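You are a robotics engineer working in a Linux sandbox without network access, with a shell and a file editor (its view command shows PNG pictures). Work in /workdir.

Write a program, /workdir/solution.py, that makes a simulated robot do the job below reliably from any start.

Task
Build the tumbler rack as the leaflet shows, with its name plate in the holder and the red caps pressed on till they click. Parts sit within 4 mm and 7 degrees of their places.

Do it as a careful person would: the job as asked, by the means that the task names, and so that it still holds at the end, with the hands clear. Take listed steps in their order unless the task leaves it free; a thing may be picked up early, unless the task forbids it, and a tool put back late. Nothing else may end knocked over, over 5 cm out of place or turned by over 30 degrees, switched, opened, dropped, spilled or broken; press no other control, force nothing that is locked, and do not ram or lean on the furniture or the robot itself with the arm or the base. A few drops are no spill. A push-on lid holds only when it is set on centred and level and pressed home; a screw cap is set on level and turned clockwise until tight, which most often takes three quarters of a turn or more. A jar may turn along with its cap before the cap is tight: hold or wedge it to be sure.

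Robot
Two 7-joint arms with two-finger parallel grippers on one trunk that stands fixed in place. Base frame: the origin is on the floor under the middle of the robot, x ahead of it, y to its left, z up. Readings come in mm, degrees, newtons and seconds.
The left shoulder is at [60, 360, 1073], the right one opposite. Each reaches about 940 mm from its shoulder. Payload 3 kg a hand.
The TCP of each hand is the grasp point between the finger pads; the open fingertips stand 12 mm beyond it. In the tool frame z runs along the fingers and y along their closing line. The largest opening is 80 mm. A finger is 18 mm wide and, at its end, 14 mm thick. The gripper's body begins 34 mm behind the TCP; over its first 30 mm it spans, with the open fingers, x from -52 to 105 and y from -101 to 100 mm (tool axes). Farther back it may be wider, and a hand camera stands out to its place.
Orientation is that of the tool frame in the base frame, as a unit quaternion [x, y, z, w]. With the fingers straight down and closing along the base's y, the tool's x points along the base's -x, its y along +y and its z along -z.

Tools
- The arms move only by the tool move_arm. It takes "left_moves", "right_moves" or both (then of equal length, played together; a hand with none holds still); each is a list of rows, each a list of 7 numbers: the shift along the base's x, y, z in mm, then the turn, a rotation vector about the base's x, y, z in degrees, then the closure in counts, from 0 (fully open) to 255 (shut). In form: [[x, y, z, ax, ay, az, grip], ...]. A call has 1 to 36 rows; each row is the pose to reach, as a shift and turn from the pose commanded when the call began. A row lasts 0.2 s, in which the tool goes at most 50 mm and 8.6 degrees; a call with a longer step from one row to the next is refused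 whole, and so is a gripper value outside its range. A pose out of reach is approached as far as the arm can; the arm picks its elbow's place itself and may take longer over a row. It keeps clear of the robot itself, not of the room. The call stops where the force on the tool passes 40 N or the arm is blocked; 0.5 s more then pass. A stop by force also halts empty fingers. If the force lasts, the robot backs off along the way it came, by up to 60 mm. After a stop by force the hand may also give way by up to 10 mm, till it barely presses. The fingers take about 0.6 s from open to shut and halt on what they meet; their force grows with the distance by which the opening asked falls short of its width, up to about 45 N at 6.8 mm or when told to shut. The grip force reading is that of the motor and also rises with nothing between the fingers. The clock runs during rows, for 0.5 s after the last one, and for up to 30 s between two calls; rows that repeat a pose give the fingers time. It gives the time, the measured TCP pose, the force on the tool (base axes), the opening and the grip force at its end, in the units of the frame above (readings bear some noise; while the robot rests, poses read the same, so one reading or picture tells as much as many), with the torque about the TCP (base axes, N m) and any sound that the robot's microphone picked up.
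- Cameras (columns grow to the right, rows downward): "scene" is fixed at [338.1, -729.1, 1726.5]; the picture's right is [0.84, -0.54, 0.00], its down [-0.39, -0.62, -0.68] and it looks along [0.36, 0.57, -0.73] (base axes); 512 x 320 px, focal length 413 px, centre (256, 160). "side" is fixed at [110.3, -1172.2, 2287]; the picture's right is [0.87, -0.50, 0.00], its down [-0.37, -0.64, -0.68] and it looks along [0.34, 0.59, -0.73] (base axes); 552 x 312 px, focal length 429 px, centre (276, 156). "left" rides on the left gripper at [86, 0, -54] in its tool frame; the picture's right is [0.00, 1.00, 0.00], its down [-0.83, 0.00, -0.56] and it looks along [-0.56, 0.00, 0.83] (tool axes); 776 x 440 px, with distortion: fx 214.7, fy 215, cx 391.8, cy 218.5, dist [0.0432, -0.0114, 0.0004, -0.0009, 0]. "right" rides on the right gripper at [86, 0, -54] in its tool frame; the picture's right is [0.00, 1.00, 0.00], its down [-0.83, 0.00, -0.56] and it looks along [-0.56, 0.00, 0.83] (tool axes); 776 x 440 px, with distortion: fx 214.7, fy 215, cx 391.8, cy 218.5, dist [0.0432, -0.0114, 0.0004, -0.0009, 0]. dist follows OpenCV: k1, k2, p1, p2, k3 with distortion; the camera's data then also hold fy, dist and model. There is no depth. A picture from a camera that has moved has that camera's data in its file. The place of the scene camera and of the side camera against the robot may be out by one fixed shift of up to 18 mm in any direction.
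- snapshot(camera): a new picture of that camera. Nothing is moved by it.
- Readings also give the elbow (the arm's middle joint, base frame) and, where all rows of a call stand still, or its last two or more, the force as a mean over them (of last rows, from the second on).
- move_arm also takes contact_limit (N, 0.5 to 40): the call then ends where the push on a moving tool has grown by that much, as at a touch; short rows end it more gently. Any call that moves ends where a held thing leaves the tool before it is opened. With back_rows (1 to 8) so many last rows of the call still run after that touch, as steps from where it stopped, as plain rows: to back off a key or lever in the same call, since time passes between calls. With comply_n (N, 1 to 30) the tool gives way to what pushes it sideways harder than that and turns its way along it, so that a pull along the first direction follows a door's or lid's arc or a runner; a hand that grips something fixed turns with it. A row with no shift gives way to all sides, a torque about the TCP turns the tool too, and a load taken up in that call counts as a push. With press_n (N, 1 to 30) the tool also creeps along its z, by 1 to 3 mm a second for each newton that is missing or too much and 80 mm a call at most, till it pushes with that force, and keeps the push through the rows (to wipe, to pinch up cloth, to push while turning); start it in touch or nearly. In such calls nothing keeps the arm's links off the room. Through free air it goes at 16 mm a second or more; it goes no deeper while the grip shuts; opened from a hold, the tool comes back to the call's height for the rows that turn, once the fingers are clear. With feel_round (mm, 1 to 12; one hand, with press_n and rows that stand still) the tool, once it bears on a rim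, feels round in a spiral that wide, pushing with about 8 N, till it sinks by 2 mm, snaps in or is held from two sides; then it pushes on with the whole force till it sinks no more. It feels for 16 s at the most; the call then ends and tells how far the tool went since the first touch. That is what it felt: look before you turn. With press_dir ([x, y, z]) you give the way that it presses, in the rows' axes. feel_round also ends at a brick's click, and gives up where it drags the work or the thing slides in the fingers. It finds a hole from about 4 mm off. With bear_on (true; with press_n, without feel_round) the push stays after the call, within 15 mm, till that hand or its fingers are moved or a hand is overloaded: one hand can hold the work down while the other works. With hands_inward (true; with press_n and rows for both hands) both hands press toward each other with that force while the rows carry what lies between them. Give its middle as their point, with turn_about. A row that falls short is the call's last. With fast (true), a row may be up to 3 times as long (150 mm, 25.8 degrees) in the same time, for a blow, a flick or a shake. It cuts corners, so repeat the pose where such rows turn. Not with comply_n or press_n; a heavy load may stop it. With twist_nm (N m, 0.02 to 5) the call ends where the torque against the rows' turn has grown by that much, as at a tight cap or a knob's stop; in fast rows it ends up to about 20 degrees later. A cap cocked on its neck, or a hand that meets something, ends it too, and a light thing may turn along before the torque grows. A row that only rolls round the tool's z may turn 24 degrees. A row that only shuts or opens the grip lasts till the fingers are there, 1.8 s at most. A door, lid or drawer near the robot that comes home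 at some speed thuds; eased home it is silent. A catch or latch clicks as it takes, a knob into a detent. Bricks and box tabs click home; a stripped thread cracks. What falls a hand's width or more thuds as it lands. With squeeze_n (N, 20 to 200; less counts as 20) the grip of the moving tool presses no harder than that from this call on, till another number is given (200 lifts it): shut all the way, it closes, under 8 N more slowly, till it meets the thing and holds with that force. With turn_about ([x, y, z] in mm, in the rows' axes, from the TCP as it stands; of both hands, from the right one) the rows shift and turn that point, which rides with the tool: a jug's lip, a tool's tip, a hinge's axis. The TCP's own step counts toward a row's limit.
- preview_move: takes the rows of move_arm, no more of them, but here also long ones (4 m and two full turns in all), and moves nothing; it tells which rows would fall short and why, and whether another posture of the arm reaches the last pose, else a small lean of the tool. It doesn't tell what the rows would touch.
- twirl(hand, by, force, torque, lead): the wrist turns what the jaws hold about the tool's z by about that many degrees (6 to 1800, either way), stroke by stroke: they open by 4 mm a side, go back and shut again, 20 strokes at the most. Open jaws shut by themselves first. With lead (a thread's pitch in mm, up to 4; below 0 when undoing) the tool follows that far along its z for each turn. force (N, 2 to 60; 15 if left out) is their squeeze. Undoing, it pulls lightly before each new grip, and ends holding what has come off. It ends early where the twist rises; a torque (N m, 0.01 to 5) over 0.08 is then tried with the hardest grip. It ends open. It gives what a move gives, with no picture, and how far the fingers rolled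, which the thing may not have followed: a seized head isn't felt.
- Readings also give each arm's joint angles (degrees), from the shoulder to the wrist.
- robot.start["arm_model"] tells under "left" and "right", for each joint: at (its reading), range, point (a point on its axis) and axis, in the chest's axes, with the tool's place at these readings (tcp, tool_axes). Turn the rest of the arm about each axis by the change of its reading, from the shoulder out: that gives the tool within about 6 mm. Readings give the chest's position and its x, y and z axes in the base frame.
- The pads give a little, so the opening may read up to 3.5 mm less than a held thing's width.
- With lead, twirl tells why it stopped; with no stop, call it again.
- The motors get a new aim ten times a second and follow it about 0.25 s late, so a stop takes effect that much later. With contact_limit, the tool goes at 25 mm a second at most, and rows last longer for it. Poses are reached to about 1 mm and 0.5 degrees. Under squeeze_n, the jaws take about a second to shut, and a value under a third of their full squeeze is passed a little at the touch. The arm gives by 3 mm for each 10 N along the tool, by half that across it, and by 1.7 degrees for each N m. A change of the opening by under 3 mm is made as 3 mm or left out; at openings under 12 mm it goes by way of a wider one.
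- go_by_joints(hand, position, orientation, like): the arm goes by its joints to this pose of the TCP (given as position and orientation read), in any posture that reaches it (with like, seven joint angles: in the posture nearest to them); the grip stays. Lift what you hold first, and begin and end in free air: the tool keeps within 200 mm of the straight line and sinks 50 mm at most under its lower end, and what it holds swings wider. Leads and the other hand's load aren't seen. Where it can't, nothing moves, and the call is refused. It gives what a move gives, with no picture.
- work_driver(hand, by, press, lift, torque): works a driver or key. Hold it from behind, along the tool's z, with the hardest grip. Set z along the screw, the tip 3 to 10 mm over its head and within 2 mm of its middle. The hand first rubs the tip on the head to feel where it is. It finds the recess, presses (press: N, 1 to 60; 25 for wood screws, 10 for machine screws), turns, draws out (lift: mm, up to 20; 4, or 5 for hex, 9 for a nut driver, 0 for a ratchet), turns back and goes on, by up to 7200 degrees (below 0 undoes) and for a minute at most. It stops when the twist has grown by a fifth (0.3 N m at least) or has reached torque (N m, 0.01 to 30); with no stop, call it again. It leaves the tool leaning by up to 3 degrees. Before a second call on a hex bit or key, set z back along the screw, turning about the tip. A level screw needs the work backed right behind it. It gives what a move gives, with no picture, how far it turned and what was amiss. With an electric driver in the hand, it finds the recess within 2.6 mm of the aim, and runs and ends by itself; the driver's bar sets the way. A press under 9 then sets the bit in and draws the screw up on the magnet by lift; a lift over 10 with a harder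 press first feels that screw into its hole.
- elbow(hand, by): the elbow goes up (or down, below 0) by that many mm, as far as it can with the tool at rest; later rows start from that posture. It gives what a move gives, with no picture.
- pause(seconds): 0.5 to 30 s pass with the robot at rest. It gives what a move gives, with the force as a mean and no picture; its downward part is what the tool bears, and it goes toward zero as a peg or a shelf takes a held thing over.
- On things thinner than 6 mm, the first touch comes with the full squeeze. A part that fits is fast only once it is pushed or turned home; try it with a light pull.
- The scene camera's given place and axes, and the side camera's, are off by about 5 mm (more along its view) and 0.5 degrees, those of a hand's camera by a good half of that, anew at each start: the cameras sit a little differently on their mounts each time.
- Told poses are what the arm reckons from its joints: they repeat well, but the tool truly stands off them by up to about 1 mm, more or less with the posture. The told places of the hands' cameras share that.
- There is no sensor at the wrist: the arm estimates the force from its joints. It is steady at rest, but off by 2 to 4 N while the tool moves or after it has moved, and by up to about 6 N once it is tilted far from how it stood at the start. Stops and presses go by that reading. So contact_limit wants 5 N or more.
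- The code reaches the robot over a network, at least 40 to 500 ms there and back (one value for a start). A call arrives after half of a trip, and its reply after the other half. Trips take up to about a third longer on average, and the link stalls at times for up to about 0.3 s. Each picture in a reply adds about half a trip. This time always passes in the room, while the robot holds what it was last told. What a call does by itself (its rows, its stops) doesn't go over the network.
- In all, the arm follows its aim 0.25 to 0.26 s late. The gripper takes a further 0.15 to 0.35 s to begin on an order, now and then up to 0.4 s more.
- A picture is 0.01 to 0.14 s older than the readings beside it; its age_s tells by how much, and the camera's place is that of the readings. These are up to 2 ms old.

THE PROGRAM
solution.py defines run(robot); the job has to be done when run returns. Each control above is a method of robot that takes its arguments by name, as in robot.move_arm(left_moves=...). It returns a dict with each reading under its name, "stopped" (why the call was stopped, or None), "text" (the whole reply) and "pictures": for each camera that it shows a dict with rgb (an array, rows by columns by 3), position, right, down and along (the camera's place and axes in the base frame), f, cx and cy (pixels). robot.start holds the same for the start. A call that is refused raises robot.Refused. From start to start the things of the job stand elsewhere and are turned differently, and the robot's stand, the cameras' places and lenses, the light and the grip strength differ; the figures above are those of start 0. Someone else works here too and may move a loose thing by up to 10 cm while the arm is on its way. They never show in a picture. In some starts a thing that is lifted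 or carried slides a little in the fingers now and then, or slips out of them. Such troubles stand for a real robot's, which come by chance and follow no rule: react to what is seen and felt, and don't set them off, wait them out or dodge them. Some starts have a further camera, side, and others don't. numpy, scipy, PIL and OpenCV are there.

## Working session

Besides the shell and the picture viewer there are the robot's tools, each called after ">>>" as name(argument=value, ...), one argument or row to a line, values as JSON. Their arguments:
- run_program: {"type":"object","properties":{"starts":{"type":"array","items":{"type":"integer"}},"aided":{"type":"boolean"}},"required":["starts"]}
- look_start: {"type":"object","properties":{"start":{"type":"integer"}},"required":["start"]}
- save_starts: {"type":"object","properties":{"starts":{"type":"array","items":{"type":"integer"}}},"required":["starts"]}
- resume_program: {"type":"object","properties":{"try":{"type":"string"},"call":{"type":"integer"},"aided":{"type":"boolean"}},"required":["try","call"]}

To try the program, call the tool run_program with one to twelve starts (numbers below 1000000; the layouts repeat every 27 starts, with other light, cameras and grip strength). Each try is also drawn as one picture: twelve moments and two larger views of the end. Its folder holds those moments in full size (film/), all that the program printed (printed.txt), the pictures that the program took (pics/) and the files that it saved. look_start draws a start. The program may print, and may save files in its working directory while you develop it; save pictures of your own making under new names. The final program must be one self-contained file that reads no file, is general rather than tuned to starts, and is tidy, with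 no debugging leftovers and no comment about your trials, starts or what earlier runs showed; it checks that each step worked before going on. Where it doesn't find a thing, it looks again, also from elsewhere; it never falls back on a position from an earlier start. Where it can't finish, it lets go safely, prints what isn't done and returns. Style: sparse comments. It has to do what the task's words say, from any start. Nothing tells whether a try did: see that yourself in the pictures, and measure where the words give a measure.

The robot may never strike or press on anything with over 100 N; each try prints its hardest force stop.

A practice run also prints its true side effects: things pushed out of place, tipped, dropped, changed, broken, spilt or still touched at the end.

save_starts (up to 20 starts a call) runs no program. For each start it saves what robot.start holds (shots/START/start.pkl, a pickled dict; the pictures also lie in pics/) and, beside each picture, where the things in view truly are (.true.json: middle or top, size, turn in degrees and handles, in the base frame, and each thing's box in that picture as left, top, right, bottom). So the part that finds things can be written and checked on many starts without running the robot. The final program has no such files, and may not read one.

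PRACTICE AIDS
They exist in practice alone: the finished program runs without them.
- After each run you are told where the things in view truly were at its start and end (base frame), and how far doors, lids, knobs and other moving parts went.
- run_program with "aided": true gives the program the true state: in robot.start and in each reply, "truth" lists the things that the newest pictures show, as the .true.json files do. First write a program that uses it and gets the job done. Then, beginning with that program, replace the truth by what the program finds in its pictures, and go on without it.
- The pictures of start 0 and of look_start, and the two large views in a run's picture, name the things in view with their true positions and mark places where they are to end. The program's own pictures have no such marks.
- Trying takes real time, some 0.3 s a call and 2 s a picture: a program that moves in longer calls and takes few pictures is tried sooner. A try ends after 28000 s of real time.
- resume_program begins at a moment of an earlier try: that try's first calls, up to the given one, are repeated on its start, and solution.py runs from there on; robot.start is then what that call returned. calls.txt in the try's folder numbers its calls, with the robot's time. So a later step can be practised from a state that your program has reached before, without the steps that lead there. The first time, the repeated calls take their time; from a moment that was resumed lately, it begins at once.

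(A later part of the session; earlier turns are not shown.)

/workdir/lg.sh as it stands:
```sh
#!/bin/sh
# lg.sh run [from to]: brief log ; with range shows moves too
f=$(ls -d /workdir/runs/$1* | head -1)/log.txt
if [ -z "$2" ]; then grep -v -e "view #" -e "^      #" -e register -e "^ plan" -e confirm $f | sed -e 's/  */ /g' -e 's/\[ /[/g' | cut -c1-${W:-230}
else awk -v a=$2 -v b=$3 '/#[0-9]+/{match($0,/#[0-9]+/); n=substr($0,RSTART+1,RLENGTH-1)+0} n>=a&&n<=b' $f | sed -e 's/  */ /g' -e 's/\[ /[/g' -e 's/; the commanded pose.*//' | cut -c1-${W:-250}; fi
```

```bash
cd /workdir && cat src/70_plan.py
```

```text
# ---------------------------------------------------------------- planning

Grasp = collections.namedtuple("Grasp", "pose width opening cost")  # pose: the tool in the part's frame
Plan = collections.namedtuple("Plan", "hand part grasp seat target next_grasp", defaults=[None] * 3)
STAND_OFF = 55


def skimming(point, heading, pitch):
    """A tool pose above the point, with the lowest corner of its fingertips at that height."""
    return raised(tool_at(point, heading, pitch), 15.3 * np.cos(np.radians(abs(pitch) - 36.2)))


def post_grasps():
    holds = ((82, 0, 22, 0), (82, 0, 12, 1), (91, 0, 9, 3), (80, 5, 16, 2), (78, 11, 10, 4),
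             (58, 4, 16, 3), (58, 11, 10, 4), (30, 4, 16, 4), (34, 11, 10, 5))  # height, set back, play, cost
    skews = ((0, 28, 0), (45, 39.6, 3), (25, 37.2, 6), (65, 37.2, 6))  # heading, width, cost
    for side, pitch in itertools.product(range(0, 360, 90), [*range(-70, 71, 10), *wrap(np.arange(90, 271, 20))]):
        for (z, back, play, cost), (skew, width, extra) in itertools.product(holds, skews):
            yield Grasp(tool_at((0, 0, z), side + skew, pitch) @ shift(z=-back), width, width + play,
                        cost + extra + min(abs(pitch), 90) / 30 + (pitch < 0))
        if abs(pitch) > 80:
            yield Grasp(tool_at((0, 0, 4), side, pitch) @ shift(z=-3), 16, 30, 10)


def cap_grasps():
    for heading, pitch, (rise, opening) in itertools.product(
            range(0, 360, 15), (0, 10, 20, 28, 38, -20, -30, -35, -40, -45, -52), ((1.5, 52), (1.5, 42), (3.2, 44))):
        cost = abs(pitch) / 15 + (pitch < 0) + rise / 2 + (opening < 50)
        yield Grasp(CAP.swung(X * 180) @ skimming((0, 0, rise), heading, pitch), 34, opening, cost + 4)
        for back in (0, 3.5, 6.5) if abs(pitch) > 25 and opening > 42 else (0,):
            yield Grasp(turn(Z * heading) @ skimming((-back * np.sign(pitch), 0, rise), 0, pitch), 34, opening, cost + back ** 2 / 16)
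    for heading, back in itertools.product(range(0, 360, 15), (3, 8)):
        for pitch in (-120, -90, -60, 60, 90, 120):
            yield Grasp(tool_at((0, 0, 6), heading, pitch) @ shift(z=-back), 34, 46, 4 + back / 4)
        for roll in (-90, 90):
            yield Grasp(tool_at(CAP.middle, heading, 90) @ upright(0, 0, -back - 5, roll), 15, 25, 5 + back / 4)


def span_grasps(shape, spots, heading, pitches):
    """Grasps of a flat part from edge to edge, for when it lies on a face."""
    width = shape.size[0 if heading else 2]
    depths = ((0, 0.6 - shape.high[1], 1), (0, -7, 0), (-5, -4, 1), (5, -4, 1), (-10, -7, 2), (10, -7, 2), (-16, -11, 3), (16, -11, 3))
    for face, (x, z), about, pitch, (skew, depth, cost) in itertools.product((-90, 90), spots, (0, 180), pitches, depths):
        frame = shift(x, 0, z) @ turn(X * face) @ turn(Z * (heading + about)) @ turn(X * skew)
        yield Grasp(frame @ skimming((0, 0, depth), 0, pitch), width, width + 8, 4 + cost + abs(pitch) / 20 + abs(x) / 30)


def plate_grasps():
    for (heading, width), pitch in itertools.product(((0, 5), (90, 60), (180, 5), (270, 60)), range(-60, 61, 10)):
        yield Grasp(tool_at((0, 0, 42), heading, pitch), width, width + 16, abs(pitch) / 12 + width / 30)
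    for heading, pitch in itertools.product((0, 180), range(0, 360, 20)):
        yield Grasp(tool_at(PLATE.middle, heading, pitch) @ shift(z=-23), 5, 17, 5)
    yield from span_grasps(PLATE, ((0, 25), (-16, 25), (16, 25)), 0, (0, -20, 20, -35, 35))
    yield from span_grasps(PLATE, ((0, 11), (0, 25), (0, 35)), 90, (0, -20, 20, -35, 35, -45, 45))


def panel_grasps(shape):
    width, top = shape.size[1:]
    for x, heading, pitch in itertools.product((0, -18, 18, -60, 60), (0, 180), range(-40, 41, 10)):
        yield Grasp(tool_at((x, 0, top - 10 + abs(pitch) / 10), heading, pitch), width, 16, abs(pitch) / 12 + abs(x) / 25)
    for point, heading, pitch in itertools.product(face_band(104, 3, top - 3, 26), (0, 180), range(0, 360, 22)):
        yield Grasp(tool_at(point, heading, pitch), width, 16, 5 + abs(point[0]) / 40)
    yield from span_grasps(shape, [(x, top / 2) for x in (0, -18, 18, -58, 58, -77, 77, -96, 96)], 0, (0, -20, 20, -35, 35))


@functools.cache
def grasps(shape):
    """The ways to hold a shape, best first."""
    found = panel_grasps(shape) if shape in PANELS else {POST: post_grasps, CAP: cap_grasps, PLATE: plate_grasps}[shape]()
    palm = hand_boxes(OPEN)[8:]
    return sorted((g for g in found if clearance(placed(g.pose, palm), shape.boxes, 3) > 2), key=lambda g: g.cost)


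def from_above(grasp):
    return grasp.pose[2, 2] < -0.15


def ways_round(shape):
    return [turn(Z * yaw) for yaw in range(0, 360, shape.period or 15)]


def way_out(tool):
    """The direction in which open fingers best leave what lies between them."""
    closing = tool[:3, 1]
    return unit(Z - closing * closing[2]) if abs(closing[2]) < 0.7 and tool[2, 2] < -0.1 else -tool[:3, 2]


def swept(tool, gap, direction):
    return join(placed(moved(tool, direction * by), hand_boxes(gap)) for by in (0, 12, 30, STAND_OFF))


def strain(hand, tool):
    """What a tool pose costs the arm; infinite where it is out of reach."""
    reach = spare_reach(hand, tool)
    if reach < 5 or tool[2, 2] > 0.2 or reach > 400:
        return np.inf
    twist, roll = wrist_angles(hand, tool)
    return 25 / (reach + 3) + 25 / (164 - abs(roll)) + (twist / 90) ** 4 if abs(roll) < 156 and twist < 120 else np.inf


def fingertip_at(point, heading, lean):
    """A tool pose whose shut fingertips touch the point from above."""
    tool = moved(tool_at(point, heading), np.r_[0, 0, 0, lean])
    return tool @ shift(*np.clip(20 * tool[2, :3], -1, 1) * (9, 12, 12.3))


def route(hand, start, goal, body, things, laden):
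    """Rows that lead over the things to a goal; a load is kept low, if need be by a way round."""
    def over(vias):
        poses = np.array([start] + way(hand, [start, *vias, goal], 9, 2.6))
        lowest = np.full(len(poses), min(start[2, 3], goal[2, 3])) if low else poses[:, 2, 3].copy()
        poses[:, 2, 3], heights = 0, lowest.copy()
        boxes = np.array([placed(pose, body) for pose in poses])
        blocked = np.arange(len(poses))
        while len(blocked) and heights.max() < 1100:
            lifted = boxes[blocked]
            lifted[:, :, 0, 2] += heights[blocked, None]
            blocked = blocked[clearances(join(lifted), things, margin).reshape(len(blocked), -1).min(1) < margin]
            heights[blocked] += 8
        heights[[0, -1]] = np.maximum(heights[[0, -1]], (start[2, 3], goal[2, 3]))
        apart = abs(np.subtract.outer(*[np.arange(len(poses))] * 2))
        poses[:, 2, 3] = (heights - 15 * np.maximum(apart - 3, 0)).max(1)
        strained = vias and max(strain(hand, pose) for pose in poses) == np.inf
        return np.inf if strained else (poses[:, 2, 3] - lowest + 40).sum(), list(poses)

    stride, margin = (28, 14) if laden else (45, 22)
    low = laden and max(start[2, 2], goal[2, 2]) < -0.6
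    if close_to(start, goal, 15, 8):
        return way(hand, [start, goal])
    halfway = way(hand, [start, goal], 5, 2)
    halfway = halfway[len(halfway) // 2]
    detours = [[moved(halfway, np.r_[x - halfway[0, 3], y, 0])] for x in (640, 720, 800) for y in (-90, 0, 90)]
    poses = min(map(over, [[], *detours] if low else [[]]), key=lambda option: option[0])[1]
    rows = poses[:1]
    for pose, following in zip(poses[1:], poses[2:]):
        if not close_to(rows[-1], following, stride, 8):
            rows.append(pose)
    return halting(hand, [start, poses[0]], stride) + rows[1:] + poses[-1:] * 2 + way(hand, [poses[-1], goal], stride)


def cheapest(branches, limit=np.inf):
    """The cheapest plan, with its cost, in a tree whose forks are iterators of (added cost, branch)."""
    order = itertools.count()
    queue = [(0.0, next(order), branches)]
    while queue:
        cost, _, branch = heapq.heappop(queue)
        if isinstance(branch, Plan):
            return cost, branch
        for extra, further in branch:
            if cost + extra < limit:
                heapq.heappush(queue, (cost + extra, next(order), further))
    return np.inf, None


class Planner:
    """Finds how to get a part to a seat: straight, by way of the table, or by way of the other hand."""

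    def __init__(self, scene, shape, shunned):
        self.scene, self.shape, self.shunned = scene, shape, shunned
        self.solid = join([scene.ground, scene.rack_boxes()])
        self.others = functools.cache(lambda part: join([scene.fixtures] + [p.boxes for p in scene.loose if p is not part]))
        self.free_seats, self.spots, self.takers, self.pushers = map(
            functools.cache, (self.find_seats, self.find_spots, self.find_takers, self.find_pushers))

    def effort(self, hand, tool):
        return strain(hand, tool) + 8 * sum(close_to(tool, pose, 10, 14) for pose in self.shunned[hand])

    def crowding(self, boxes, part):
        if clearance(boxes, self.solid, 2) < 0.3:
            return np.inf
        room = clearance(boxes, self.others(part), 12)
        return (12 - room) ** 2 / 30 if room > 0.5 else np.inf

    def picks(self, parts, then):
        def reach(plan):
            tool = plan.part.pose @ plan.grasp.pose
            yield self.effort(plan.hand, tool), room(plan, tool)

        def room(plan, tool):
            boxes = join([swept(tool, plan.grasp.opening, way_out(tool)), swept(tool, plan.grasp.width, Z)])
            yield self.crowding(boxes, plan.part), then(plan)

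        for part, hand, grasp in itertools.product(parts, HANDS, grasps(self.shape)):
            yield grasp.cost, reach(Plan(hand, part, grasp))

    def hardship(self, parts):
        """The cost of just taking up the easiest of the parts."""
        return cheapest(self.picks(parts, lambda plan: [(0, plan)]))[0]

    def openings(self):
        """The first moves; parts that have fallen on the rack come before the others."""
        parts = self.scene.at_hand(self.shape)
        rack = placed(self.scene.floor, box(-140, 140, -140, 140, 0, 200))
        fallen = [part for part in parts if clearance(part.boxes, rack) < 0]
        return [(0, self.moves(fallen)), (200, self.moves([part for part in parts if part not in fallen]))]

    def moves(self, parts):
        """To take one of the parts, or to shove one that lies badly."""
        lying = [part for part in parts if self.shape is CAP or abs(part.pose[2, 2]) < 0.8]
        hardship = self.hardship(parts)
        shove = cheapest(self.shoves(lying), hardship - 3)[1] if hardship > 9 else None
        yield 0, shove or self.picks(parts, self.onward)
        yield 100, self.shoves(lying if hardship < np.inf else [])

    def onward(self, plan):
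        yield 0, self.to_seats(plan)
        yield 5, self.to_spots(plan)
        yield 12, self.to_other_hand(plan)

    def to_place(self, plan, seat, pose):
        def room(target):
            boxes = swept(target @ plan.grasp.pose, plan.grasp.width + 14, Z)
            yield self.crowding(boxes, plan.part), plan._replace(seat=seat, target=target)

        for target in pose @ ways_round(self.shape) if from_above(plan.grasp) else ():
            swing = abs(wrap(yaw_of(target @ inv(plan.part.pose))))
            yield self.effort(plan.hand, target @ plan.grasp.pose) + swing / 200, room(target)

    def to_seats(self, plan):
        for rank, seat in enumerate(self.free_seats(plan.part)):
            yield 7 * rank ** 0.5, self.to_place(plan, seat, self.scene.floor @ seat.pose)

    def to_spots(self, plan):
        for cost, spot in self.spots(plan.part):
            yield cost, self.to_place(plan, None, spot)

    def find_seats(self, part):
        """The open seats that no other loose part lies across, the farthest first."""
        floor, home = self.scene.floor, SHOULDER["left" if self.shape in PANELS else "right"]
        seats = [seat for seat in self.scene.open_seats(self.shape)
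                 if clearance(placed(floor, grown(seat.boxes, seat.depth * Z)), self.others(part)) > -1]
        return sorted(seats, key=lambda seat: -norm(apply(floor, seat.middle) - home))

    def find_spots(self, part):
        """Free places to stand a part on, each with the cost of taking it on from there."""
        scene, shape = self.scene, self.shape
        spots = []
        for x, y in [(0, 0), *itertools.product((-90, -40, 10), (-290, -240, -190, 190, 240))]:
            middle = scene.floor[:3, 3] + (x, y, 0)
            levels = scene.level(middle + CORNERS * 22)
            for yaw in {POST: (0, 30, 60), CAP: (0,)}.get(shape, ()):
                spot = upright(*middle[:2], levels[0], yaw_of(scene.floor) + yaw)
                if not np.ptp(levels) and clearance(placed(spot, grown(shape.boxes, [22, 22, -1])), scene.screens()) > 0:
                    spots.append((cheapest(self.picks([Part(shape, spot)], self.to_seats))[0] + 2 * (x < -50), spot))
        return spots

    def find_takers(self, hand, part):
        """The grasps with which a hand may take a part over, each with the cost of going on with it."""
        takers = [(grasp.cost + cheapest(self.to_seats(Plan(hand, part, grasp)))[0], grasp)
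                  for grasp in itertools.islice(filter(from_above, grasps(self.shape)), 100)]
        return sorted((taker for taker in takers if taker[0] < np.inf), key=lambda taker: taker[0])

    def to_other_hand(self, plan):
        def room(grasp):
            return swept(grasp.pose, min(grasp.width + 20, OPEN), -grasp.pose[:3, 2])

        giver = room(plan.grasp)
        takers = (taker for taker in self.takers(OTHER[plan.hand], plan.part) if clearance(giver, room(taker[1]), 9) > 8)
        for cost, grasp in itertools.islice(takers, 4):
            yield cost, self.meetings(plan._replace(next_grasp=grasp))

    def find_pushers(self, part):
        """The ways to set shut fingertips on a part, best first."""
        length = 28 * X if self.shape is CAP else part.pose[:3, self.shape.size.argmax()] * self.shape.size.max()
        leans = [-pitch * turn(Z * toward)[:3, 1] for pitch in (15, 24, 31, 38, 48) for toward in (-70, -30, 0, 30, 70)] + [0 * Y]
        pushers = []
        for share in (0, -0.25, 0.25):
            above = part.middle + share * length + 300 * Z
            point = above - Z * free_sight(above, -Z[None], part.boxes)
            for hand, heading, lean in itertools.product(HANDS, range(0, 360, 15), leans):
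                tool = fingertip_at(point, heading, lean)
                cost = self.effort(hand, tool) + 4 * abs(share) + norm(lean) / 20
                if cost < np.inf and self.crowding(swept(tool, 0, Z), part) < np.inf:
                    pushers.append((cost, hand, tool))
        return sorted(pushers, key=lambda pusher: pusher[0])

    def shoves(self, parts):
        """Plans that drag a part under the fingertips to where it can be taken."""
        def slide(part, step):
            up = upmost_axis(part.pose)
            steps = np.linspace(0, 1, int(norm(step) / 12) + 2)[:, None] * step
            underside = corners(part.boxes)[:, 2].max() - abs(up @ part.pose[:3, :3]) @ self.shape.size - TABLE
            climbs = np.clip(steps @ up / -up[2], 0, MAT_TOP * (underside > MAT_TOP + 1))[:, None] * Z
            things = join([self.solid, self.others(part)])
            path = join(placed(moved(part.pose, by), self.shape.boxes) for by in steps + climbs)
            if (clearances(things, path, 0) > clearances(things, part.boxes, 0) - 1.5).all():
                for cost, hand, tool in self.pushers(part)[:1]:
                    yield cost, prospects(part, steps, cost)

        def prospects(part, steps, least):
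            target = moved(part.pose, steps[-1])
            flat = rested(self.shape, target, self.scene.level)
            after = Part(self.shape, flat if clearance(placed(flat, self.shape.boxes), self.solid) > -2 else target)
            cost, plan = cheapest((cost, push(Plan(hand, part, Grasp(inv(part.pose) @ tool, 0, 0, 0), target=target), steps))
                                  for cost, hand, tool in self.pushers(part)[:150])
            if plan:
                yield cost - least, ease(plan, after)

        def push(plan, steps):
            tool = plan.part.pose @ plan.grasp.pose
            if strain(plan.hand, moved(tool, steps[-1])) < np.inf:
                yield self.crowding(join(placed(moved(tool, by), hand_boxes(0)) for by in steps), plan.part), plan

        def ease(plan, after):
            scene = copy.copy(self.scene)
            scene.loose = [part for part in scene.loose if part is not plan.part]
            yield min(Planner(scene, self.shape, self.shunned).hardship([after]) / 3, 10 + abs(after.middle[0] - 680) / 10), plan

        for part, heading, distance in itertools.product(parts, range(0, 360, 15), (20, 35, 60, 100, 150, 200)):
            step = turn(Z * heading)[:3, 0] * distance
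            if (apply(inv(self.scene.corner), part.middle + step)[:2] > 35).all() and (part.middle + step)[0] < 920:
                yield distance / (12 if self.shape is CAP else 50), slide(part, step)

    def meetings(self, plan):
        """Poses in the air at which both hands can hold the part, each coming from its own side."""
        def room(target):
            limbs = [join([placed(target @ pose, hand_boxes(OPEN)[8:]), arm_boxes(hand, target @ pose)]) for hand, pose in holds.items()]
            if clearance(*limbs) > 5 and clearance(join(limbs + [placed(target, self.shape.boxes)]), things) > 25:
                yield 0, plan._replace(target=target)

        holds = {plan.hand: plan.grasp.pose, OTHER[plan.hand]: plan.next_grasp.pose}
        things = self.scene.screens(plan.part)
        square_on = shift(*-self.shape.middle)
        between = apply(holds["left"], -207 * Z) - apply(holds["right"], -207 * Z)
        square_on = turn(Rotation.align_vectors([Y], [between])[0].as_rotvec(degrees=True)) @ square_on
        y = self.scene.floor[1, 3] - (0 if self.shape in PANELS else 200)
        for z, yaw, roll in itertools.product((950, 1030), (0, -30, 30), range(0, 360, 20)):
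            target = upright(680, y, z, yaw) @ turn(Y * roll) @ square_on
            yield sum(self.effort(hand, target @ pose) + 1 + (target @ pose)[2, 2] for hand, pose in holds.items()) / 3, room(target)
```

```bash
cd /workdir && cat src/80_build.py
```

```text
# ---------------------------------------------------------------- the job

PARK = {hand: tool_at((540, 430 * side, 1010)) for hand, side in SIDE.items()}
LOOKOUTS = ((620, 180, 20), (750, 240, 95), (770, 440, 20), (800, 280, -10), (610, 20, 0), (740, 90, 55), (620, 380, 30))
STEPS = (PLATE, POST, WALL, LOWER, UPPER, CAP)
HOVER = 12.0
CAP_PRESS = 30.0
PATIENCE = 4


def lookout(hand, x, y, inward, attempt):
    return tool_at((x - 20 * (attempt % 4), y * SIDE[hand], 985 + 12 * (attempt % 3)), -inward * SIDE[hand])


class Builder:
    def __init__(self, robot):
        self.arms = Arms(robot)
        self.scene = Scene(self.arms)
        self.held = {}  # the part in a hand, posed in the tool's frame
        self.shunned = {hand: [] for hand in HANDS}  # tool poses that did not work
        self.last_seen = np.zeros(3)
        self.searches = itertools.count()

    # Getting about

    def body(self, hand):
        held = self.held.get(hand)
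        gap = max(self.arms.gap(hand), self.arms.opening[hand])
        return join([hand_boxes(round(gap)), box(-9, 9, -gap / 2, gap / 2, -34, 12), held.boxes if held else NO_BOXES])

    def route(self, hand, goal):
        """The rows to a pose, and the room that hand and arm take along them."""
        body = self.body(hand)
        rows = route(hand, self.arms.aim[hand], goal, body, self.scene.obstacles(), hand in self.held)
        return rows, join([placed(pose, body) for pose in rows] + [arm_boxes(hand, pose) for pose in rows])

    def park(self, hand):
        if not close_to(self.arms.aim[hand], PARK[hand], 15, 10):
            self.check(self.arms.play({hand: self.route(hand, PARK[hand])[0]}))
            self.arms.unwind(hand)

    def travel(self, hand, goal, felt=0):
        """Goes to a pose; the last felt millimetres down to it are gone by touch."""
        rows, room = self.route(hand, raised(goal, felt))
        if clearance(room, self.arms.boxes(OTHER[hand])) < 25:
            self.park(OTHER[hand])
        self.check(self.arms.play({hand: rows}))
        if not close_to(self.arms.tool(hand), rows[-1], 5, 3):
            self.shunned[hand].append(goal)
            raise Setback(f"the {hand} arm fell short")
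        if felt:
            self.check(self.arms.move(hand, goal, contact_limit=9))

    def check(self, stopped, expected=False):
        """Raises a setback if a held part is gone or if a move ended early where that is not expected."""
        for hand, held in list(self.held.items()):
            self.last_seen = apply(self.arms.tool(hand), held.middle)
            if self.arms.gap(hand) < 2 or "left the tool" in (stopped or ""):
                del self.held[hand]
                raise Setback(f"the {held.shape.name} slipped out")
        if stopped and not expected:
            raise Setback("an arm was stopped")

    # Looking round

    def look_from(self, hand, pose):
        self.arms.opening[hand] = OPEN
        self.travel(hand, pose)
        return self.scene.look(hand)

    def watch(self, hand, point):
        """A picture by this hand of the point, taken along the other hand's closing line if it can be."""
        arms = self.arms
        other = OTHER[hand]
        closing = arms.tool(other)[:3, 1]
        busy = join([arms.boxes(other), placed(arms.tool(other), self.body(other))])
        things = self.scene.screens()
        choices = []
        for heading, distance, height in itertools.product(range(-135, 136, 15), (190, 230, 280), (50, 90, 140)):
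            ahead = turn(Z * heading)[:3, 0]
            tool = tool_at(point - distance * ahead + height * Z, heading, 30)
            cost = (strain(hand, tool) - 5 * abs(ahead @ closing) + (distance + height) / 50
                    + norm(step_between(arms.aim[hand], tool)) / 300)
            choices.append((cost, tool))
        for cost, tool in sorted(choices, key=lambda choice: choice[0]):
            room = join([placed(tool, hand_boxes(OPEN)), arm_boxes(hand, tool)])
            if cost < np.inf and min(clearance(room, busy), clearance(room, things)) > 35:
                rows, room = self.route(hand, tool)
                if clearance(room, busy) > 25 and arms.can_follow(hand, [tool]):
                    arms.opening[hand] = OPEN
                    self.check(arms.play({hand: rows}))
                    return [self.scene.look(hand)]
        return []

    def survey(self):
        scene, views, attempt = self.scene, [], next(self.searches)
        for place in LOOKOUTS[:4]:
            self.check(self.arms.move_both({hand: [lookout(hand, *place, attempt)] * 2 for hand in HANDS}))
            views += [scene.look(hand) for hand in HANDS]
        scene.map_table(views)
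        scene.find_in_stands(views)
        self.last_seen = scene.mats["right"][:3, 3]
        for shape in (POST, CAP):
            scene.find_scattered(shape, [view for view in views if view.hand == "right"], self.last_seen, 330)
        return True

    def seek(self, shape):
        """Looks from ever more places, and ever farther round, until all parts of this shape are found."""
        scene, views, attempt = self.scene, [], next(self.searches)
        places = sorted(((hand, lookout(hand, *place, attempt)) for hand in HANDS for place in LOOKOUTS),
                        key=lambda place: norm(apply(place[1], -40 * X) - self.last_seen))
        for count, radius in ((3, 230), (5, 330), (8, 500), (14, 1200)):
            for hand, pose in sorted(places[len(views):count], key=lambda place: place[0]):
                views.append(self.look_from(hand, pose))
            with contextlib.suppress(Setback):
                scene.register(min(views, key=lambda view: norm(view.eye - scene.floor[:3, 3])), scene.floor[:3, 3])
            scene.follow_mats(views)
            scene.forget_absent(views)
            scene.find_in_stands(views)
            scene.find_scattered(shape, views, self.last_seen, radius)
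            if not scene.missing(shape):
                break
        scene.panel_lost = shape in PANELS and scene.missing(shape) > 0

    # Handling the parts

    def drag(self, hand, start, end, force):
        """Sets the fingertips on a thing and draws it along, a little too far as the arm gives."""
        arms = self.arms
        self.travel(hand, raised(start, 10))
        arms.move(hand, raised(start, -4), contact_limit=6)
        lead = force / 3 * unit(step_between(start, end)[:3]) + Z * (arms.aim[hand][2, 3] - start[2, 3])
        arms.move(hand, moved(end, lead), stride=7, press_n=force, press_dir=[0, 0, -1])
        arms.withdraw(hand, 110 * Z)

    def shove(self, plan):
        self.arms.opening[plan.hand] = 0
        self.drag(plan.hand, plan.part.pose @ plan.grasp.pose, plan.target @ plan.grasp.pose, 7)
        self.shunned[plan.hand].append(plan.part.pose @ plan.grasp.pose)
        self.scene.loose.remove(plan.part)
        self.last_seen = apply(plan.target, plan.part.shape.middle)

    def draw_floor_near(self):
        """Slides the floor under the fingertips to where both arms reach all of it."""
        scene, arms = self.scene, self.arms
        goal = scene.work_place()
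        off = step_between(scene.floor, goal)
        LOG('floor off', off)  # DEV
        if -10 < off[0] < 6 and abs(off[1]) < 12 and abs(off[5]) < 6:
            return True
        hand = "left" if scene.floor[1, 3] > -30 else "right"
        spot = inv(goal) @ tool_at(goal[:3, 3] + [-2 * GRID, 0, FLOOR_TOP + 12])
        arms.opening[hand] = 4 * GRID - 10
        self.travel(hand, raised(scene.floor @ spot, 110))
        scene.register(scene.look(hand), scene.floor[:3, 3])
        self.drag(hand, scene.floor @ spot, goal @ spot, 10)
        scene.floor = goal
        scene.register(scene.look(hand), scene.floor[:3, 3])
        return False

    def reachable(self, hand, *poses):
        """Asks the robot whether the arm gets to each pose in turn; one that it does not get to is shunned."""
        path = []
        for pose in poses:
            path += [raised(pose, STAND_OFF), pose, raised(pose, STAND_OFF)]
            if not self.arms.can_follow(hand, path):
                self.shunned[hand] += [pose] * 3
                return False
        return True

    def choose(self, shape):
        """The best plan for the part in hand, or else for a loose one."""
        for _ in range(12):
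            planner = Planner(self.scene, shape, self.shunned)
            ways = planner.openings()
            for hand, held in self.held.items():
                grasp = Grasp(inv(held.pose), round(self.arms.gap(hand)), OPEN, 0)
                ways = planner.onward(Plan(hand, Part(shape, self.arms.tool(hand) @ held.pose), grasp))
            cost, plan = cheapest(ways)
            if not plan:
                return None
            pick, place = plan.part.pose @ plan.grasp.pose, plan.target @ plan.grasp.pose
            LOG('PLAN' if not self.held else ' plan', shape.name, plan.hand, cost, 'from', plan.part.pose, 'to', plan.target, 'seat' if plan.seat else 'HANDOVER' if plan.next_grasp else 'SPOT' if plan.grasp.width else 'SHOVE', 'grasp', plan.grasp.pose[:3, 3], plan.grasp[1:3], lean_and_heading(plan.hand, pick).round(), lean_and_heading(plan.hand, place).round(), spare_reach(plan.hand, pick), spare_reach(plan.hand, place))  # DEV
            self.park(OTHER[plan.hand])
            if self.reachable(plan.hand, *[pick] * (not self.held), place):
                return plan
        return None

    def straddle(self, plan):
        """Tool poses that bring the fingers round a part; one that barely fits is first pushed by one finger."""
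        tool = plan.part.pose @ plan.grasp.pose
        if plan.grasp.opening <= OPEN:
            return [tool]
        skew = plan.grasp.pose[2, 1] * plan.grasp.pose[2, 2]
        side = -np.sign(skew if abs(skew) > 0.01 else tool[2, 1] + 1e-6)
        tip = shift(0, side * 52, 12)
        return [tool @ shift(y=side * out) @ tip @ turn(X * side * roll) @ inv(tip) for roll, out in ((5, 3), (5, -4), (0, -5.5))]

    def take(self, plan):
        scene, arms = self.scene, self.arms
        hand, part, grasp = plan[:3]
        out, self.last_seen = way_out(part.pose @ grasp.pose), part.middle
        arms.opening[hand] = min(grasp.opening, OPEN)
        self.travel(hand, moved(part.pose @ grasp.pose, out * STAND_OFF))
        scene.confirm(scene.look(hand), part)
        poses = self.straddle(plan)
        self.shunned[hand].append(poses[0])
        above = min(max((corners(part.boxes) - poses[0][:3, 3]) @ out) + 22, STAND_OFF - 5)
        self.check(arms.move(hand, moved(poses[0], out * above), stride=15))
        for pose in poses:
            stopped = arms.move_exactly(hand, *[moved(pose, out * (above - 3))] * (pose is poses[0]), pose, contact_limit=8)
            self.check(stopped, expected=step_between(pose, arms.tool(hand))[:3] @ out < 2.5)
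        self.seize(hand, part, grasp)
        self.shunned[hand].pop()
        scene.loose.remove(part)
        self.check(arms.nudge(hand, Z * 28, stride=10))
        if plan.seat and part.shape in PANELS and any(other.shape in PANELS for other in scene.loose):
            self.slew(plan)

    def slew(self, plan):
        """Turns a panel askew before it goes over the others, so that it cannot get wedged between them."""
        hand, tool = plan.hand, self.arms.aim[plan.hand]
        swing = lean_and_heading(hand, plan.target @ plan.grasp.pose)[3] - lean_and_heading(hand, tool)[3]
        askew = moved(tool, np.r_[0, 0, 68, 0, 0, 35 if swing > 35 else -35])
        if self.scene.level(plan.part.middle) == TABLE + MAT_TOP and strain(hand, askew) < 3:
            self.travel(hand, askew)

    def seize(self, hand, part, grasp):
        arms = self.arms
        arms.grip(hand, 0)
        if not max(0.65 * grasp.width - 1, grasp.width - 14) < arms.gap(hand) < grasp.width + 4:
            raise Setback(f"the fingers missed the {part.shape.name}")
        self.held[hand] = Part(part.shape, clamped(part.shape, inv(arms.tool(hand)) @ part.pose, arms.gap(hand)))

    def release(self, hand, direction=None):
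        arms = self.arms
        self.held.pop(hand, None)
        arms.grip(hand, arms.gap(hand) + 13)
        direction = way_out(arms.tool(hand)) if direction is None else direction
        arms.withdraw(hand, 65 * direction)

    def measure_held(self, hand, views, play=0.3):
        held, tool = self.held[hand], self.arms.tool(hand)
        fit = fit_held(held.shape, held.pose, tool, self.arms.gap(hand), views, self.scene.screens(), play)
        LOG('  held', fit.score, np.array(fit.scores) * 100, fit.count, step_between(held.pose @ shift(*held.shape.middle), inv(tool) @ fit.pose @ shift(*held.shape.middle)), fit.doubt, fit.state[6:])  # DEV
        if fit.score > 0.45:
            held.pose = inv(tool) @ fit.pose
        return fit

    def hand_over(self, plan):
        arms, scene = self.arms, self.scene
        giver, taker, grasp = plan.hand, OTHER[plan.hand], plan.next_grasp
        held, waiting = self.held[giver], plan.target @ grasp.pose @ shift(z=-STAND_OFF)
        self.travel(giver, plan.target @ plan.grasp.pose)
        path = [waiting @ shift(z=-60), waiting]
        if not arms.can_follow(taker, path + [plan.target @ grasp.pose]):
            self.shunned[taker] += [plan.target @ grasp.pose] * 3
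            return
        arms.opening[taker] = min(grasp.width + 20, OPEN)
        self.check(arms.play({taker: halting(taker, [arms.aim[taker], *path])}))
        fit = self.measure_held(giver, [scene.look(giver), scene.look(taker)], play=1.2)
        if close_to(fit.pose @ grasp.pose, plan.target @ grasp.pose, 12, 8):
            part = Part(held.shape, moved(fit.pose, fit.state[9:]))
            self.check(arms.move_exactly(taker, part.pose @ grasp.pose @ shift(z=-35)))
            self.check(arms.move_exactly(taker, part.pose @ grasp.pose, contact_limit=8))
            self.seize(taker, part, grasp)
            self.release(giver, -arms.tool(giver)[:3, 2])
            giver, taker = taker, giver
        self.check(arms.nudge(taker, -80 * arms.tool(taker)[:3, 2]))

    def sight(self, hand, point, watched):
        """Measures the held part against the rack, and returns the rack's pose as this hand has it."""
        scene, held, tool = self.scene, self.held[hand], self.arms.tool(hand)
        views = self.watch(OTHER[hand], apply(tool, held.middle)) if watched else []
        views.append(scene.look(hand))
        floors = [scene.register(view, point, grown(placed(tool, held.boxes), 3)) for view in views]
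        for view, floor in zip(views, floors):
            view.camera = floors[-1] @ inv(floor) @ view.camera
        self.measure_held(hand, views)
        return floors[-1]

    def height_over(self, hand, target):
        return (self.arms.tool(hand) @ self.held[hand].pose)[2, 3] - target[2, 3]

    def lower(self, hand, target, depth):
        arms, goal = self.arms, target @ inv(self.held[hand].pose)
        self.check(arms.move_exactly(hand, raised(goal, depth + 9), raised(goal, depth + 5)))
        self.check(arms.move_exactly(hand, raised(goal, depth + 2), raised(goal, -3), contact_limit=10), expected=True)
        LOG('  lowered', step_between(target, arms.tool(hand) @ self.held[hand].pose))  # DEV

    def insert(self, plan):
        scene, arms = self.scene, self.arms
        hand, seat = plan.hand, plan.seat
        held, place, planned = self.held[hand], inv(scene.floor) @ plan.target, plan.target @ plan.grasp.pose
        self.travel(hand, raised(planned, seat.depth + HOVER), felt=10)
        target = self.sight(hand, plan.target[:3, 3] + Z * seat.depth, seat.tries or seat.shape.period == 180) @ place
        seat.tries += 1
        if not close_to(target @ inv(held.pose), planned, 10, 7):
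            return
        arms.clicked = False
        self.lower(hand, target, seat.depth)
        short = self.height_over(hand, target)
        if seat.shape is CAP and short < seat.depth - 2:
            self.check(arms.play({hand: [arms.aim[hand]] * 8}, press_n=CAP_PRESS, press_dir=[0, 0, -1]), expected=True)
            LOG('  pressed', step_between(target, arms.tool(hand) @ held.pose), arms.clicked)  # DEV
        if seat.shape is CAP and arms.clicked:
            seat.filled = True
            self.release(hand)
        elif seat.shape is not CAP and -2.3 < short < 3:
            self.release(hand)
            self.verify(hand, seat)
        else:
            self.shunned[hand] += [planned] * (seat.tries > 1)
            self.check(arms.withdraw(hand, Z * (seat.depth + HOVER - short)))

    def verify(self, hand, seat):
        scene, views = self.scene, []
        point, room = apply(scene.floor, seat.middle), placed(scene.floor, seat.boxes)
        for look in (lambda: [scene.look(hand)], lambda: self.watch(OTHER[hand], point)):
            views += [scene.align(view, point, room) for view in look()]
            part, off = scene.inspect(views, seat)
            if off < 3:
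                seat.filled = True
                return
        scene.loose += [part] if part else []
        raise Setback(f"the {seat.shape.name} is not in its place")

    def set_down(self, plan):
        self.travel(plan.hand, raised(plan.target @ plan.grasp.pose, 25))
        self.measure_held(plan.hand, [self.scene.look(plan.hand)])
        self.lower(plan.hand, plan.target, 5)
        self.release(plan.hand)
        self.scene.loose.append(Part(plan.part.shape, plan.target))

    def put_aside(self, hand):
        """Puts the held part down as it hangs, on the nearest free place."""
        scene, arms, body = self.scene, self.arms, self.body(hand)
        tool = arms.tool(hand)
        if tool[2, 2] > -0.6:
            tool = tool_at(tool[:3, 3], lean_and_heading(hand, tool)[3])
        low = raised(tool, TABLE + 25 - corners(placed(tool, body))[:, 2].min())
        offsets = lattice((600, -400), (800, 400), 40).reshape(-1, 2) + (0, scene.floor[1, 3]) - low[:2, 3]
        for spot in (shift(*offset) @ low for offset in sorted(offsets, key=norm)):
            if strain(hand, spot) < np.inf and clearance(placed(spot, grown(body, 25)), scene.screens()) > 0:
                self.travel(hand, spot)
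                break
        self.check(arms.nudge(hand, Z * (TABLE - arms.aim[hand][2, 3]), contact_limit=6), expected=True)
        self.release(hand)

    def back_off(self):
        """Frees the hands after a setback."""
        arms, things = self.arms, self.scene.obstacles()
        for hand in HANDS:
            with contextlib.suppress(Setback):
                if hand in self.held:
                    self.check(arms.withdraw(hand, 35 * Z))
                    self.measure_held(hand, [self.scene.look(hand)])
            if hand not in self.held and (not arms.opening[hand] or clearance(placed(arms.tool(hand), self.body(hand)), things) < 10):
                self.release(hand)

    def advance(self, shape, wanted):
        """Takes one step with a part of this shape; true once fewer than wanted are left to fit."""
        if not self.held: LOG.mark(self.scene)  # DEV
        if not self.held and self.scene.missing(shape):
            self.seek(shape)
        if len(self.scene.open_seats(shape)) < wanted:
            return True
        plan = self.choose(shape)
        if not plan:
            for hand in list(self.held):
                self.put_aside(hand)
            self.scene.loose = [part for part in self.scene.loose if part.shape is not shape]
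            raise Setback(f"no way is found to bring the next {shape.name} to its place")
        if not plan.grasp.width:
            self.shove(plan)
        elif not self.held:
            self.take(plan)
        elif plan.seat:
            self.insert(plan)
        elif plan.next_grasp:
            self.hand_over(plan)
        else:
            self.set_down(plan)
        return len(self.scene.open_seats(shape)) < wanted

    def persist(self, action, rounds):
        """Repeats an action until it reports that it is done, unless one setback keeps coming back."""
        setbacks = collections.Counter()
        for _ in range(rounds):
            try:
                if action():
                    return
            except (Setback, ValueError) as setback:
                print(f"Setback: {setback}.")
                LOG('SETBACK', setback, '' if isinstance(setback, Setback) else traceback.format_exc())  # DEV
                self.back_off()
                setbacks[str(setback)] += 1
                if setbacks[str(setback)] > PATIENCE:
                    break
        raise Setback("too many tries have failed")

    def build(self):
        if self.arms.reading['time_s'] > 1:  # DEV
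            name = min(os.listdir('/workdir/resume'), key=lambda n: abs(float(n[:-4]) - self.arms.reading['time_s'])); LOG('RESUME', name, self.arms.reading['time_s'])  # DEV
            LOG.restore(self.scene, pickle.load(open('/workdir/resume/' + name, 'rb'))); self.survey = lambda: True  # DEV
            if any(seat.filled for seat in self.scene.seats): self.draw_floor_near = lambda: True  # DEV
        self.persist(self.survey, 4)
        LOG.mark(self.scene)  # DEV
        with contextlib.suppress(Setback):
            self.persist(self.draw_floor_near, 5)
        for shape in STEPS:
            self.last_seen = self.scene.mats["left" if shape in PANELS else "right"][:3, 3]
            while wanted := len(self.scene.open_seats(shape)):
                self.persist(functools.partial(self.advance, shape, wanted), 40)

    def finish(self):
        for hand in list(self.held):
            with contextlib.suppress(Setback):
                self.put_aside(hand)
        for hand in HANDS:
            with contextlib.suppress(Setback):
                self.back_off()
                self.park(hand)
        undone = collections.Counter(seat.shape.name for seat in self.scene.seats if not seat.filled)
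        print("Not fitted: " + ", ".join(f"{n} x {name}" for name, n in undone.items()) if undone else "The rack is built.")


def run(robot):
    robot = LOG.start(robot)  # DEV
    builder = Builder(robot)
    try:
        builder.build()
    except Setback as setback:
        print(f"Giving up: {setback}.")
    finally:
        builder.finish()
```

```bash
cd /workdir && for s in 0 3; do echo == $s; W=250 ./lg.sh 026_start$s | awk '/DROP/{f=1} f' | grep -v -e "^ mat" -e MARK -e still | head -60; done
```

```text
== 0
DROP 6 17 [805.6 163.1 843.1] yaw -68.1 tilt 1.2
SETBACK the rack wall slipped out 
 not rack wall [790.8 447.6 748. ] yaw -3.7 tilt 0.1 0.22 160 0.00 0
 found rack wall [847.1 143.7 744.3] yaw 176.1 tilt 72.8 0.84 580 0.86 0
PLAN rack wall left 0.00 from [847.1 143.7 744.3] yaw 176.1 tilt 72.8 to [827.1 143.7 744.3] yaw 176.1 tilt 72.8 SHOVE grasp [-6.1 17.7 51.5] (0, 0) [12. -21. 0. -90.] [12. -21. 0. -90.] 36.61 55.50
 not rack wall [789.9 448.3 748.2] yaw -5.0 tilt 0.2 0.19 165 0.00 0
 found rack wall [839.7 142. 744.1] yaw -4.0 tilt 82.7 0.81 564 0.89 0
PLAN rack wall left 0.00 from [839.7 142. 744.1] yaw -4.0 tilt 82.7 to [819.7 142. 744.1] yaw -4.0 tilt 82.7 SHOVE grasp [-44.2 -17.3 48.1] (0, 0) [14. -5. 0. -90.] [14. -5. 0. -90.] 45.59 64.48
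 not rack wall [797.7 451.4 748. ] yaw -3.9 tilt 0.2 0.18 136 0.20 0
 found rack wall [817.9 142.8 744.7] yaw 176.9 tilt 83.1 0.84 549 0.91 0
PLAN rack wall left 0.00 from [817.9 142.8 744.7] yaw 176.9 tilt 83.1 to [797.9 142.8 744.7] yaw 176.9 tilt 83.1 SHOVE grasp [44.2 17.3 47.8] (0, 0) [14. -5. 0. -90.] [14. -5. 0. -90.] 66.86 85.69
 not rack wall [790. 447.7 748.1] yaw -3.6 tilt 0.1 0.18 158 0.00 0
 found rack wall [796.4 143.6 744.7] yaw -2.4 tilt 83.5 0.86 484 0.90 0
PLAN rack wall left 0.00 from [796.4 143.6 744.7] yaw -2.4 tilt 83.5 to [761.4 143.6 744.7] yaw -2.4 tilt 83.5 SHOVE grasp [10.4 -17.4 47.6] (0, 0) [14. -5. 0. -90.] [14. -5. 0. -90.] 35.51 68.56
 not rack wall [792. 448.1 748.3] yaw -4.4 tilt 0.3 0.14 328 0.02 0
 found rack wall [760. 143.6 744.9] yaw 178.4 tilt 84.3 0.84 524 0.94 0
PLAN rack wall left 0.00 from [760. 143.6 744.9] yaw 178.4 tilt 84.3 to [610. 143.6 744.9] yaw 178.4 tilt 84.3 SHOVE grasp [-6.2 16.8 45.4] (0, 0) [14. -5. 0. -105.] [14. -5. 0. -105.] 73.80 212.54
 not rack wall [797.1 447.2 748.4] yaw -3.6 tilt 0.2 0.23 299 0.02 0
 found rack wall [606.5 143.1 744.8] yaw -3.5 tilt 84.6 0.84 639 0.95 0
PLAN rack wall left 13.48 from [606.5 143.1 744.8] yaw -3.5 tilt 84.6 to [819.7 5.1 764. ] yaw -87.7 tilt 0.0 seat grasp [-104. 0. 51.7] (np.float64(6.0), 16) [-81. -27. 0. 17.] [-22. -1. 0. -88.] 315.85 30.68
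DROP 0 24 [729.6 120.7 850.2] yaw -94.9 tilt 0.2
SETBACK the rack wall slipped out 
 not rack wall [786.2 449.1 748.3] yaw -3.2 tilt 0.3 0.17 172 0.08 0
 found rack wall [725.2 82.8 764.3] yaw -97.2 tilt 0.4 0.66 671 0.77 0
PLAN rack wall left 5.57 from [725.2 82.8 764.3] yaw -97.2 tilt 0.4 to [819.9 4.7 764. ] yaw -87.7 tilt 0.0 seat grasp [-18. 0. 72.] (np.float64(6.0), 16) [-30. 3. 0. -97.] [-30. -1. 0. -88.] 107.28 12.18
DROP 0 18 [728.4 256.9 849.7] yaw -9.4 tilt 0.4
SETBACK the rack wall slipped out 
 not rack wall [796. 448.3 747.8] yaw -3.4 tilt 0.2 0.13 322 0.05 0
 not rack wall [647.4 510.8 849.2] yaw -44.3 tilt 90.1 0.16 270 0.38 0
 not rack wall [789. 471.8 745.8] yaw -3.6 tilt 1.0 0.36 345 0.07 0
 not rack wall [683.9 597.8 819.3] yaw 55.4 tilt 179.9 0.17 389 0.73 0
 not rack wall [569.1 518. 919.7] yaw -174.7 tilt 123.1 0.28 102 0.83 0
 not rack wall [789. 471.8 745.8] yaw -3.6 tilt 1.0 0.36 345 0.07 0
 found rack wall [744.3 251. 748.8] yaw 176.1 tilt 7.8 0.68 1169 0.81 0
SETBACK no way is found to bring the next rack wall to its place 
 found rack wall [785.3 355.7 748.6] yaw -3.6 tilt 0.2 0.76 600 0.64 0
 found rack wall [787.4 387.1 748.4] yaw -3.6 tilt 0.3 0.77 363 1.00 0
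 found rack wall [789.4 418.2 748.2] yaw -3.5 tilt 0.4 0.81 331 0.93 0
 not rack wall [801.1 447.2 748.4] yaw -4.9 tilt 0.3 0.17 295 0.05 0
 not rack wall [612.4 416.9 904.1] yaw 12.3 tilt 127.1 0.32 37 0.86 0
 not rack wall [796.6 448.5 748. ] yaw -4.3 tilt 0.1 0.14 283 0.02 0
 not rack wall [728.7 596.6 848.4] yaw 117.2 tilt 90.0 0.24 279 0.54 0
 not rack wall [583.2 585.7 848.6] yaw -179.4 tilt 89.9 0.21 185 0.58 0
 unwound left [-3.8, -6.4, -4.5, 135.6, -0.4, 50.6, -8.2]
 not rack wall [796.6 448.5 748. ] yaw -4.3 tilt 0.1 0.14 283 0.02 0
 not rack wall [604.9 554.3 854.6] yaw 175.1 tilt 114.7 0.23 247 0.89 0
 not rack wall [575.9 549.8 740.1] yaw -164.9 tilt 0.0 0.16 147 0.52 0
 not rack wall [796.6 448.5 748. ] yaw -4.3 tilt 0.1 0.14 283 0.02 0
 not rack wall [657.6 577.4 739.5] yaw 51.3 tilt 0.1 0.16 733 0.33 0
 not rack wall [596.1 627.8 890.5] yaw 71.0 tilt 105.6 0.23 117 0.61 0
PLAN rack wall left 9.63 from [785.3 355.7 748.6] yaw -3.6 tilt 0.2 to [819. 5.9 764. ] yaw -87.7 tilt 0.0 seat grasp [-60. 0. 70.] (np.float64(6.0), 16) [-0. -10. 0. -4.] [-10. -0. 0. -88.] 172.03 7.97
DROP 0 20 [700.2 46.4 849.7] yaw -84.6 tilt 0.2
SETBACK the rack wall slipped out 
 not rack wall [784.9 355.7 747.8] yaw -4.6 tilt 0.0 0.30 206 0.83 0
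 not rack wall [803.5 449. 748.4] yaw -1.7 tilt 0.2 0.33 172 0.00 0
 found rack wall [744.2 251.2 748.9] yaw 176.0 tilt 7.6 0.67 303 0.90 0
 found rack wall [700.4 51. 764.4] yaw -84.7 tilt 0.4 0.73 643 0.67 0
PLAN rack wall left 5.38 from [700.4 51. 764.4] yaw -84.7 tilt 0.4 to [819.4 5.7 764. ] yaw -87.6 tilt 0.0 seat grasp [-18. 0. 72.] (np.float64(6.0), 16) [-30. -3. 0. -85.] [-30. -1. 0. -88.] 145.99 12.98
DROP 0 11 [698.5 111.9 850.2] yaw -35.7 tilt 0.3
SETBACK the rack wall slipped out 
== 3
DROP 3 14 [756.2 140.4 843.9] yaw -64.3 tilt 0.4
SETBACK the lower divider slipped out 
 not lower divider [763.3 314.1 746.9] yaw -0.1 tilt 0.7 0.34 526 0.24 0
 found lower divider [751.5 175.6 810.2] yaw 138.7 tilt 102.8 0.85 776 0.98 0
PLAN lower divider left 20.65 from [751.5 175.6 810.2] yaw 138.7 tilt 102.8 to [707.6 16.4 1008.3] yaw 138.3 tilt 56.2 HANDOVER grasp [0. -5.3 39. ] (np.float64(78.0), np.float64(86.0)) [18. 0. -0. -43.] [-42. 11. 0. -50.] 83.47 106.51
 held 0.80 [79.6 79.8] 281 [-0.7 -0. 0.2 -0.7 0.2 -0.1] [0.8 0.5 0.8 0.2 0.1 0.1] [0. -0.3 -0.6 0.2 0.1 0.9]
 unwound left [-5.5, -6.5, -2.6, 135.6, -0.6, 50.8, -8.1]
DROP 0 17 [766.6 -1.6 864.6] yaw -90.2 tilt 0.1
SETBACK the lower divider slipped out 
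 unwound left [-5.5, -6.2, -2.7, 135.4, -0.2, 50.9, -8.2]
 not lower divider [771. 297.6 747.8] yaw -1.4 tilt 0.3 0.26 348 0.68 0
 found lower divider [765.7 -1.4 764.3] yaw 89.8 tilt 0.0 0.73 768 0.96 1
PLAN lower divider left 5.11 from [767.3 326.7 747.9] yaw 0.0 tilt 0.1 to [687.5 -1.1 764. ] yaw -90.5 tilt 0.0 seat grasp [0. 0. 68.] (np.float64(5.0), 16) [0. -0. 0. 0.] [-0. 0. 0. -90.] 97.28 82.38
DROP 0 12 [734.7 92.9 850.2] yaw -82.0 tilt 0.0
SETBACK the lower divider slipped out 
 found lower divider [734.8 93.9 764.5] yaw -81.9 tilt 0.1 0.87 724 0.89 0
PLAN lower divider left 0.97 from [734.8 93.9 764.5] yaw -81.9 tilt 0.1 to [688.9 0.7 764. ] yaw -90.2 tilt 0.0 seat grasp [0. 0. 68.] (np.float64(5.0), 16) [0. -0. 0. -82.] [-0. 0. 0. -90.] 81.42 82.09
DROP 0 15 [755.9 297.3 849.9] yaw -31.4 tilt 0.3
SETBACK the lower divider slipped out 
 found lower divider [725.1 216. 750.6] yaw -1.1 tilt 95.4 0.85 569 0.91 0
PLAN lower divider left 0.00 from [725.1 216. 750.6] yaw -1.1 tilt 95.4 to [665.1 216. 750.6] yaw -1.1 tilt 95.4 SHOVE grasp [7. 18.9 31.1] (0, 0) [23. -8. 0. -75.] [23. -8. 0. -75.] 104.62 159.13
 found lower divider [660.3 213.2 751.4] yaw 179.8 tilt 96.1 0.92 719 0.94 0
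PLAN lower divider left 21.33 from [660.3 213.2 751.4] yaw 179.8 tilt 96.1 to [703.2 19. 926. ] yaw 136.9 tilt 52.0 HANDOVER grasp [77. -8.3 38.3] (np.float64(78.0), np.float64(86.0)) [1. 0. -0. -0.] [-36. 25. 0. -46.] 237.19 126.46
 held 0.53 [28.1 78.5] 283 [0.6 0.3 -1.4 -1. 0.2 -0.2] [0.8 0.6 0.8 0.2 0.1 0.1] [-0.5 0. -0.1 0.1 0.1 0.6]
DROP 0 20 [687.7 3.1 863.5] yaw -90.6 tilt 0.4
SETBACK the lower divider slipped out 
 unwound right [-0.4, -6.3, -7.8, 135.6, -1.1, 50.7, -7.6]
 found lower divider [686.9 -29.4 764. ] yaw -90.8 tilt 0.2 0.74 689 0.88 0
PLAN lower divider right 0.88 from [686.9 -29.4 764. ] yaw -90.8 tilt 0.2 to [689.2 -4.4 764. ] yaw -89.6 tilt 0.0 seat grasp [0. 0. 68.] (np.float64(5.0), 16) [0. -0. 0. 89.] [0. 0. -0. 90.] 98.43 83.68
DROP 0 7 [689.2 -3.8 865.2] yaw -89.8 tilt 0.3
SETBACK the lower divider slipped out 
 found lower divider [689.3 -7.6 764.2] yaw 90.3 tilt 0.1 0.78 767 0.92 1
PLAN lower divider right 0.91 from [689.3 -7.6 764.2] yaw 90.3 tilt 0.1 to [689.8 -3.6 764. ] yaw 90.4 tilt 0.0 seat grasp [0. 0. 68.] (np.float64(5.0), 16) [0. -0. 0. 90.] [0. 0. -0. 90.] 85.66 82.74
DROP 0 22 [722. 90. 849.9] yaw -52.5 tilt 0.3
SETBACK the lower divider slipped out 
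 not lower divider [797.5 1.6 768.4] yaw -53.9 tilt 90.0 0.53 571 0.82 0
 not lower divider [695.8 38.7 763.5] yaw 126.4 tilt 0.5 0.35 679 0.72 0
SETBACK no way is found to bring the next lower divider to its place 
SETBACK no way is found to bring the next lower divider to its place 
 not lower divider [696.2 55.3 764.7] yaw 126.9 tilt 0.2 0.36 1344 0.72 0
 not lower divider [693.6 37.3 842. ] yaw 126.3 tilt 179.9 0.31 2812 0.73 0
SETBACK no way is found to bring the next lower divider to its place 
```

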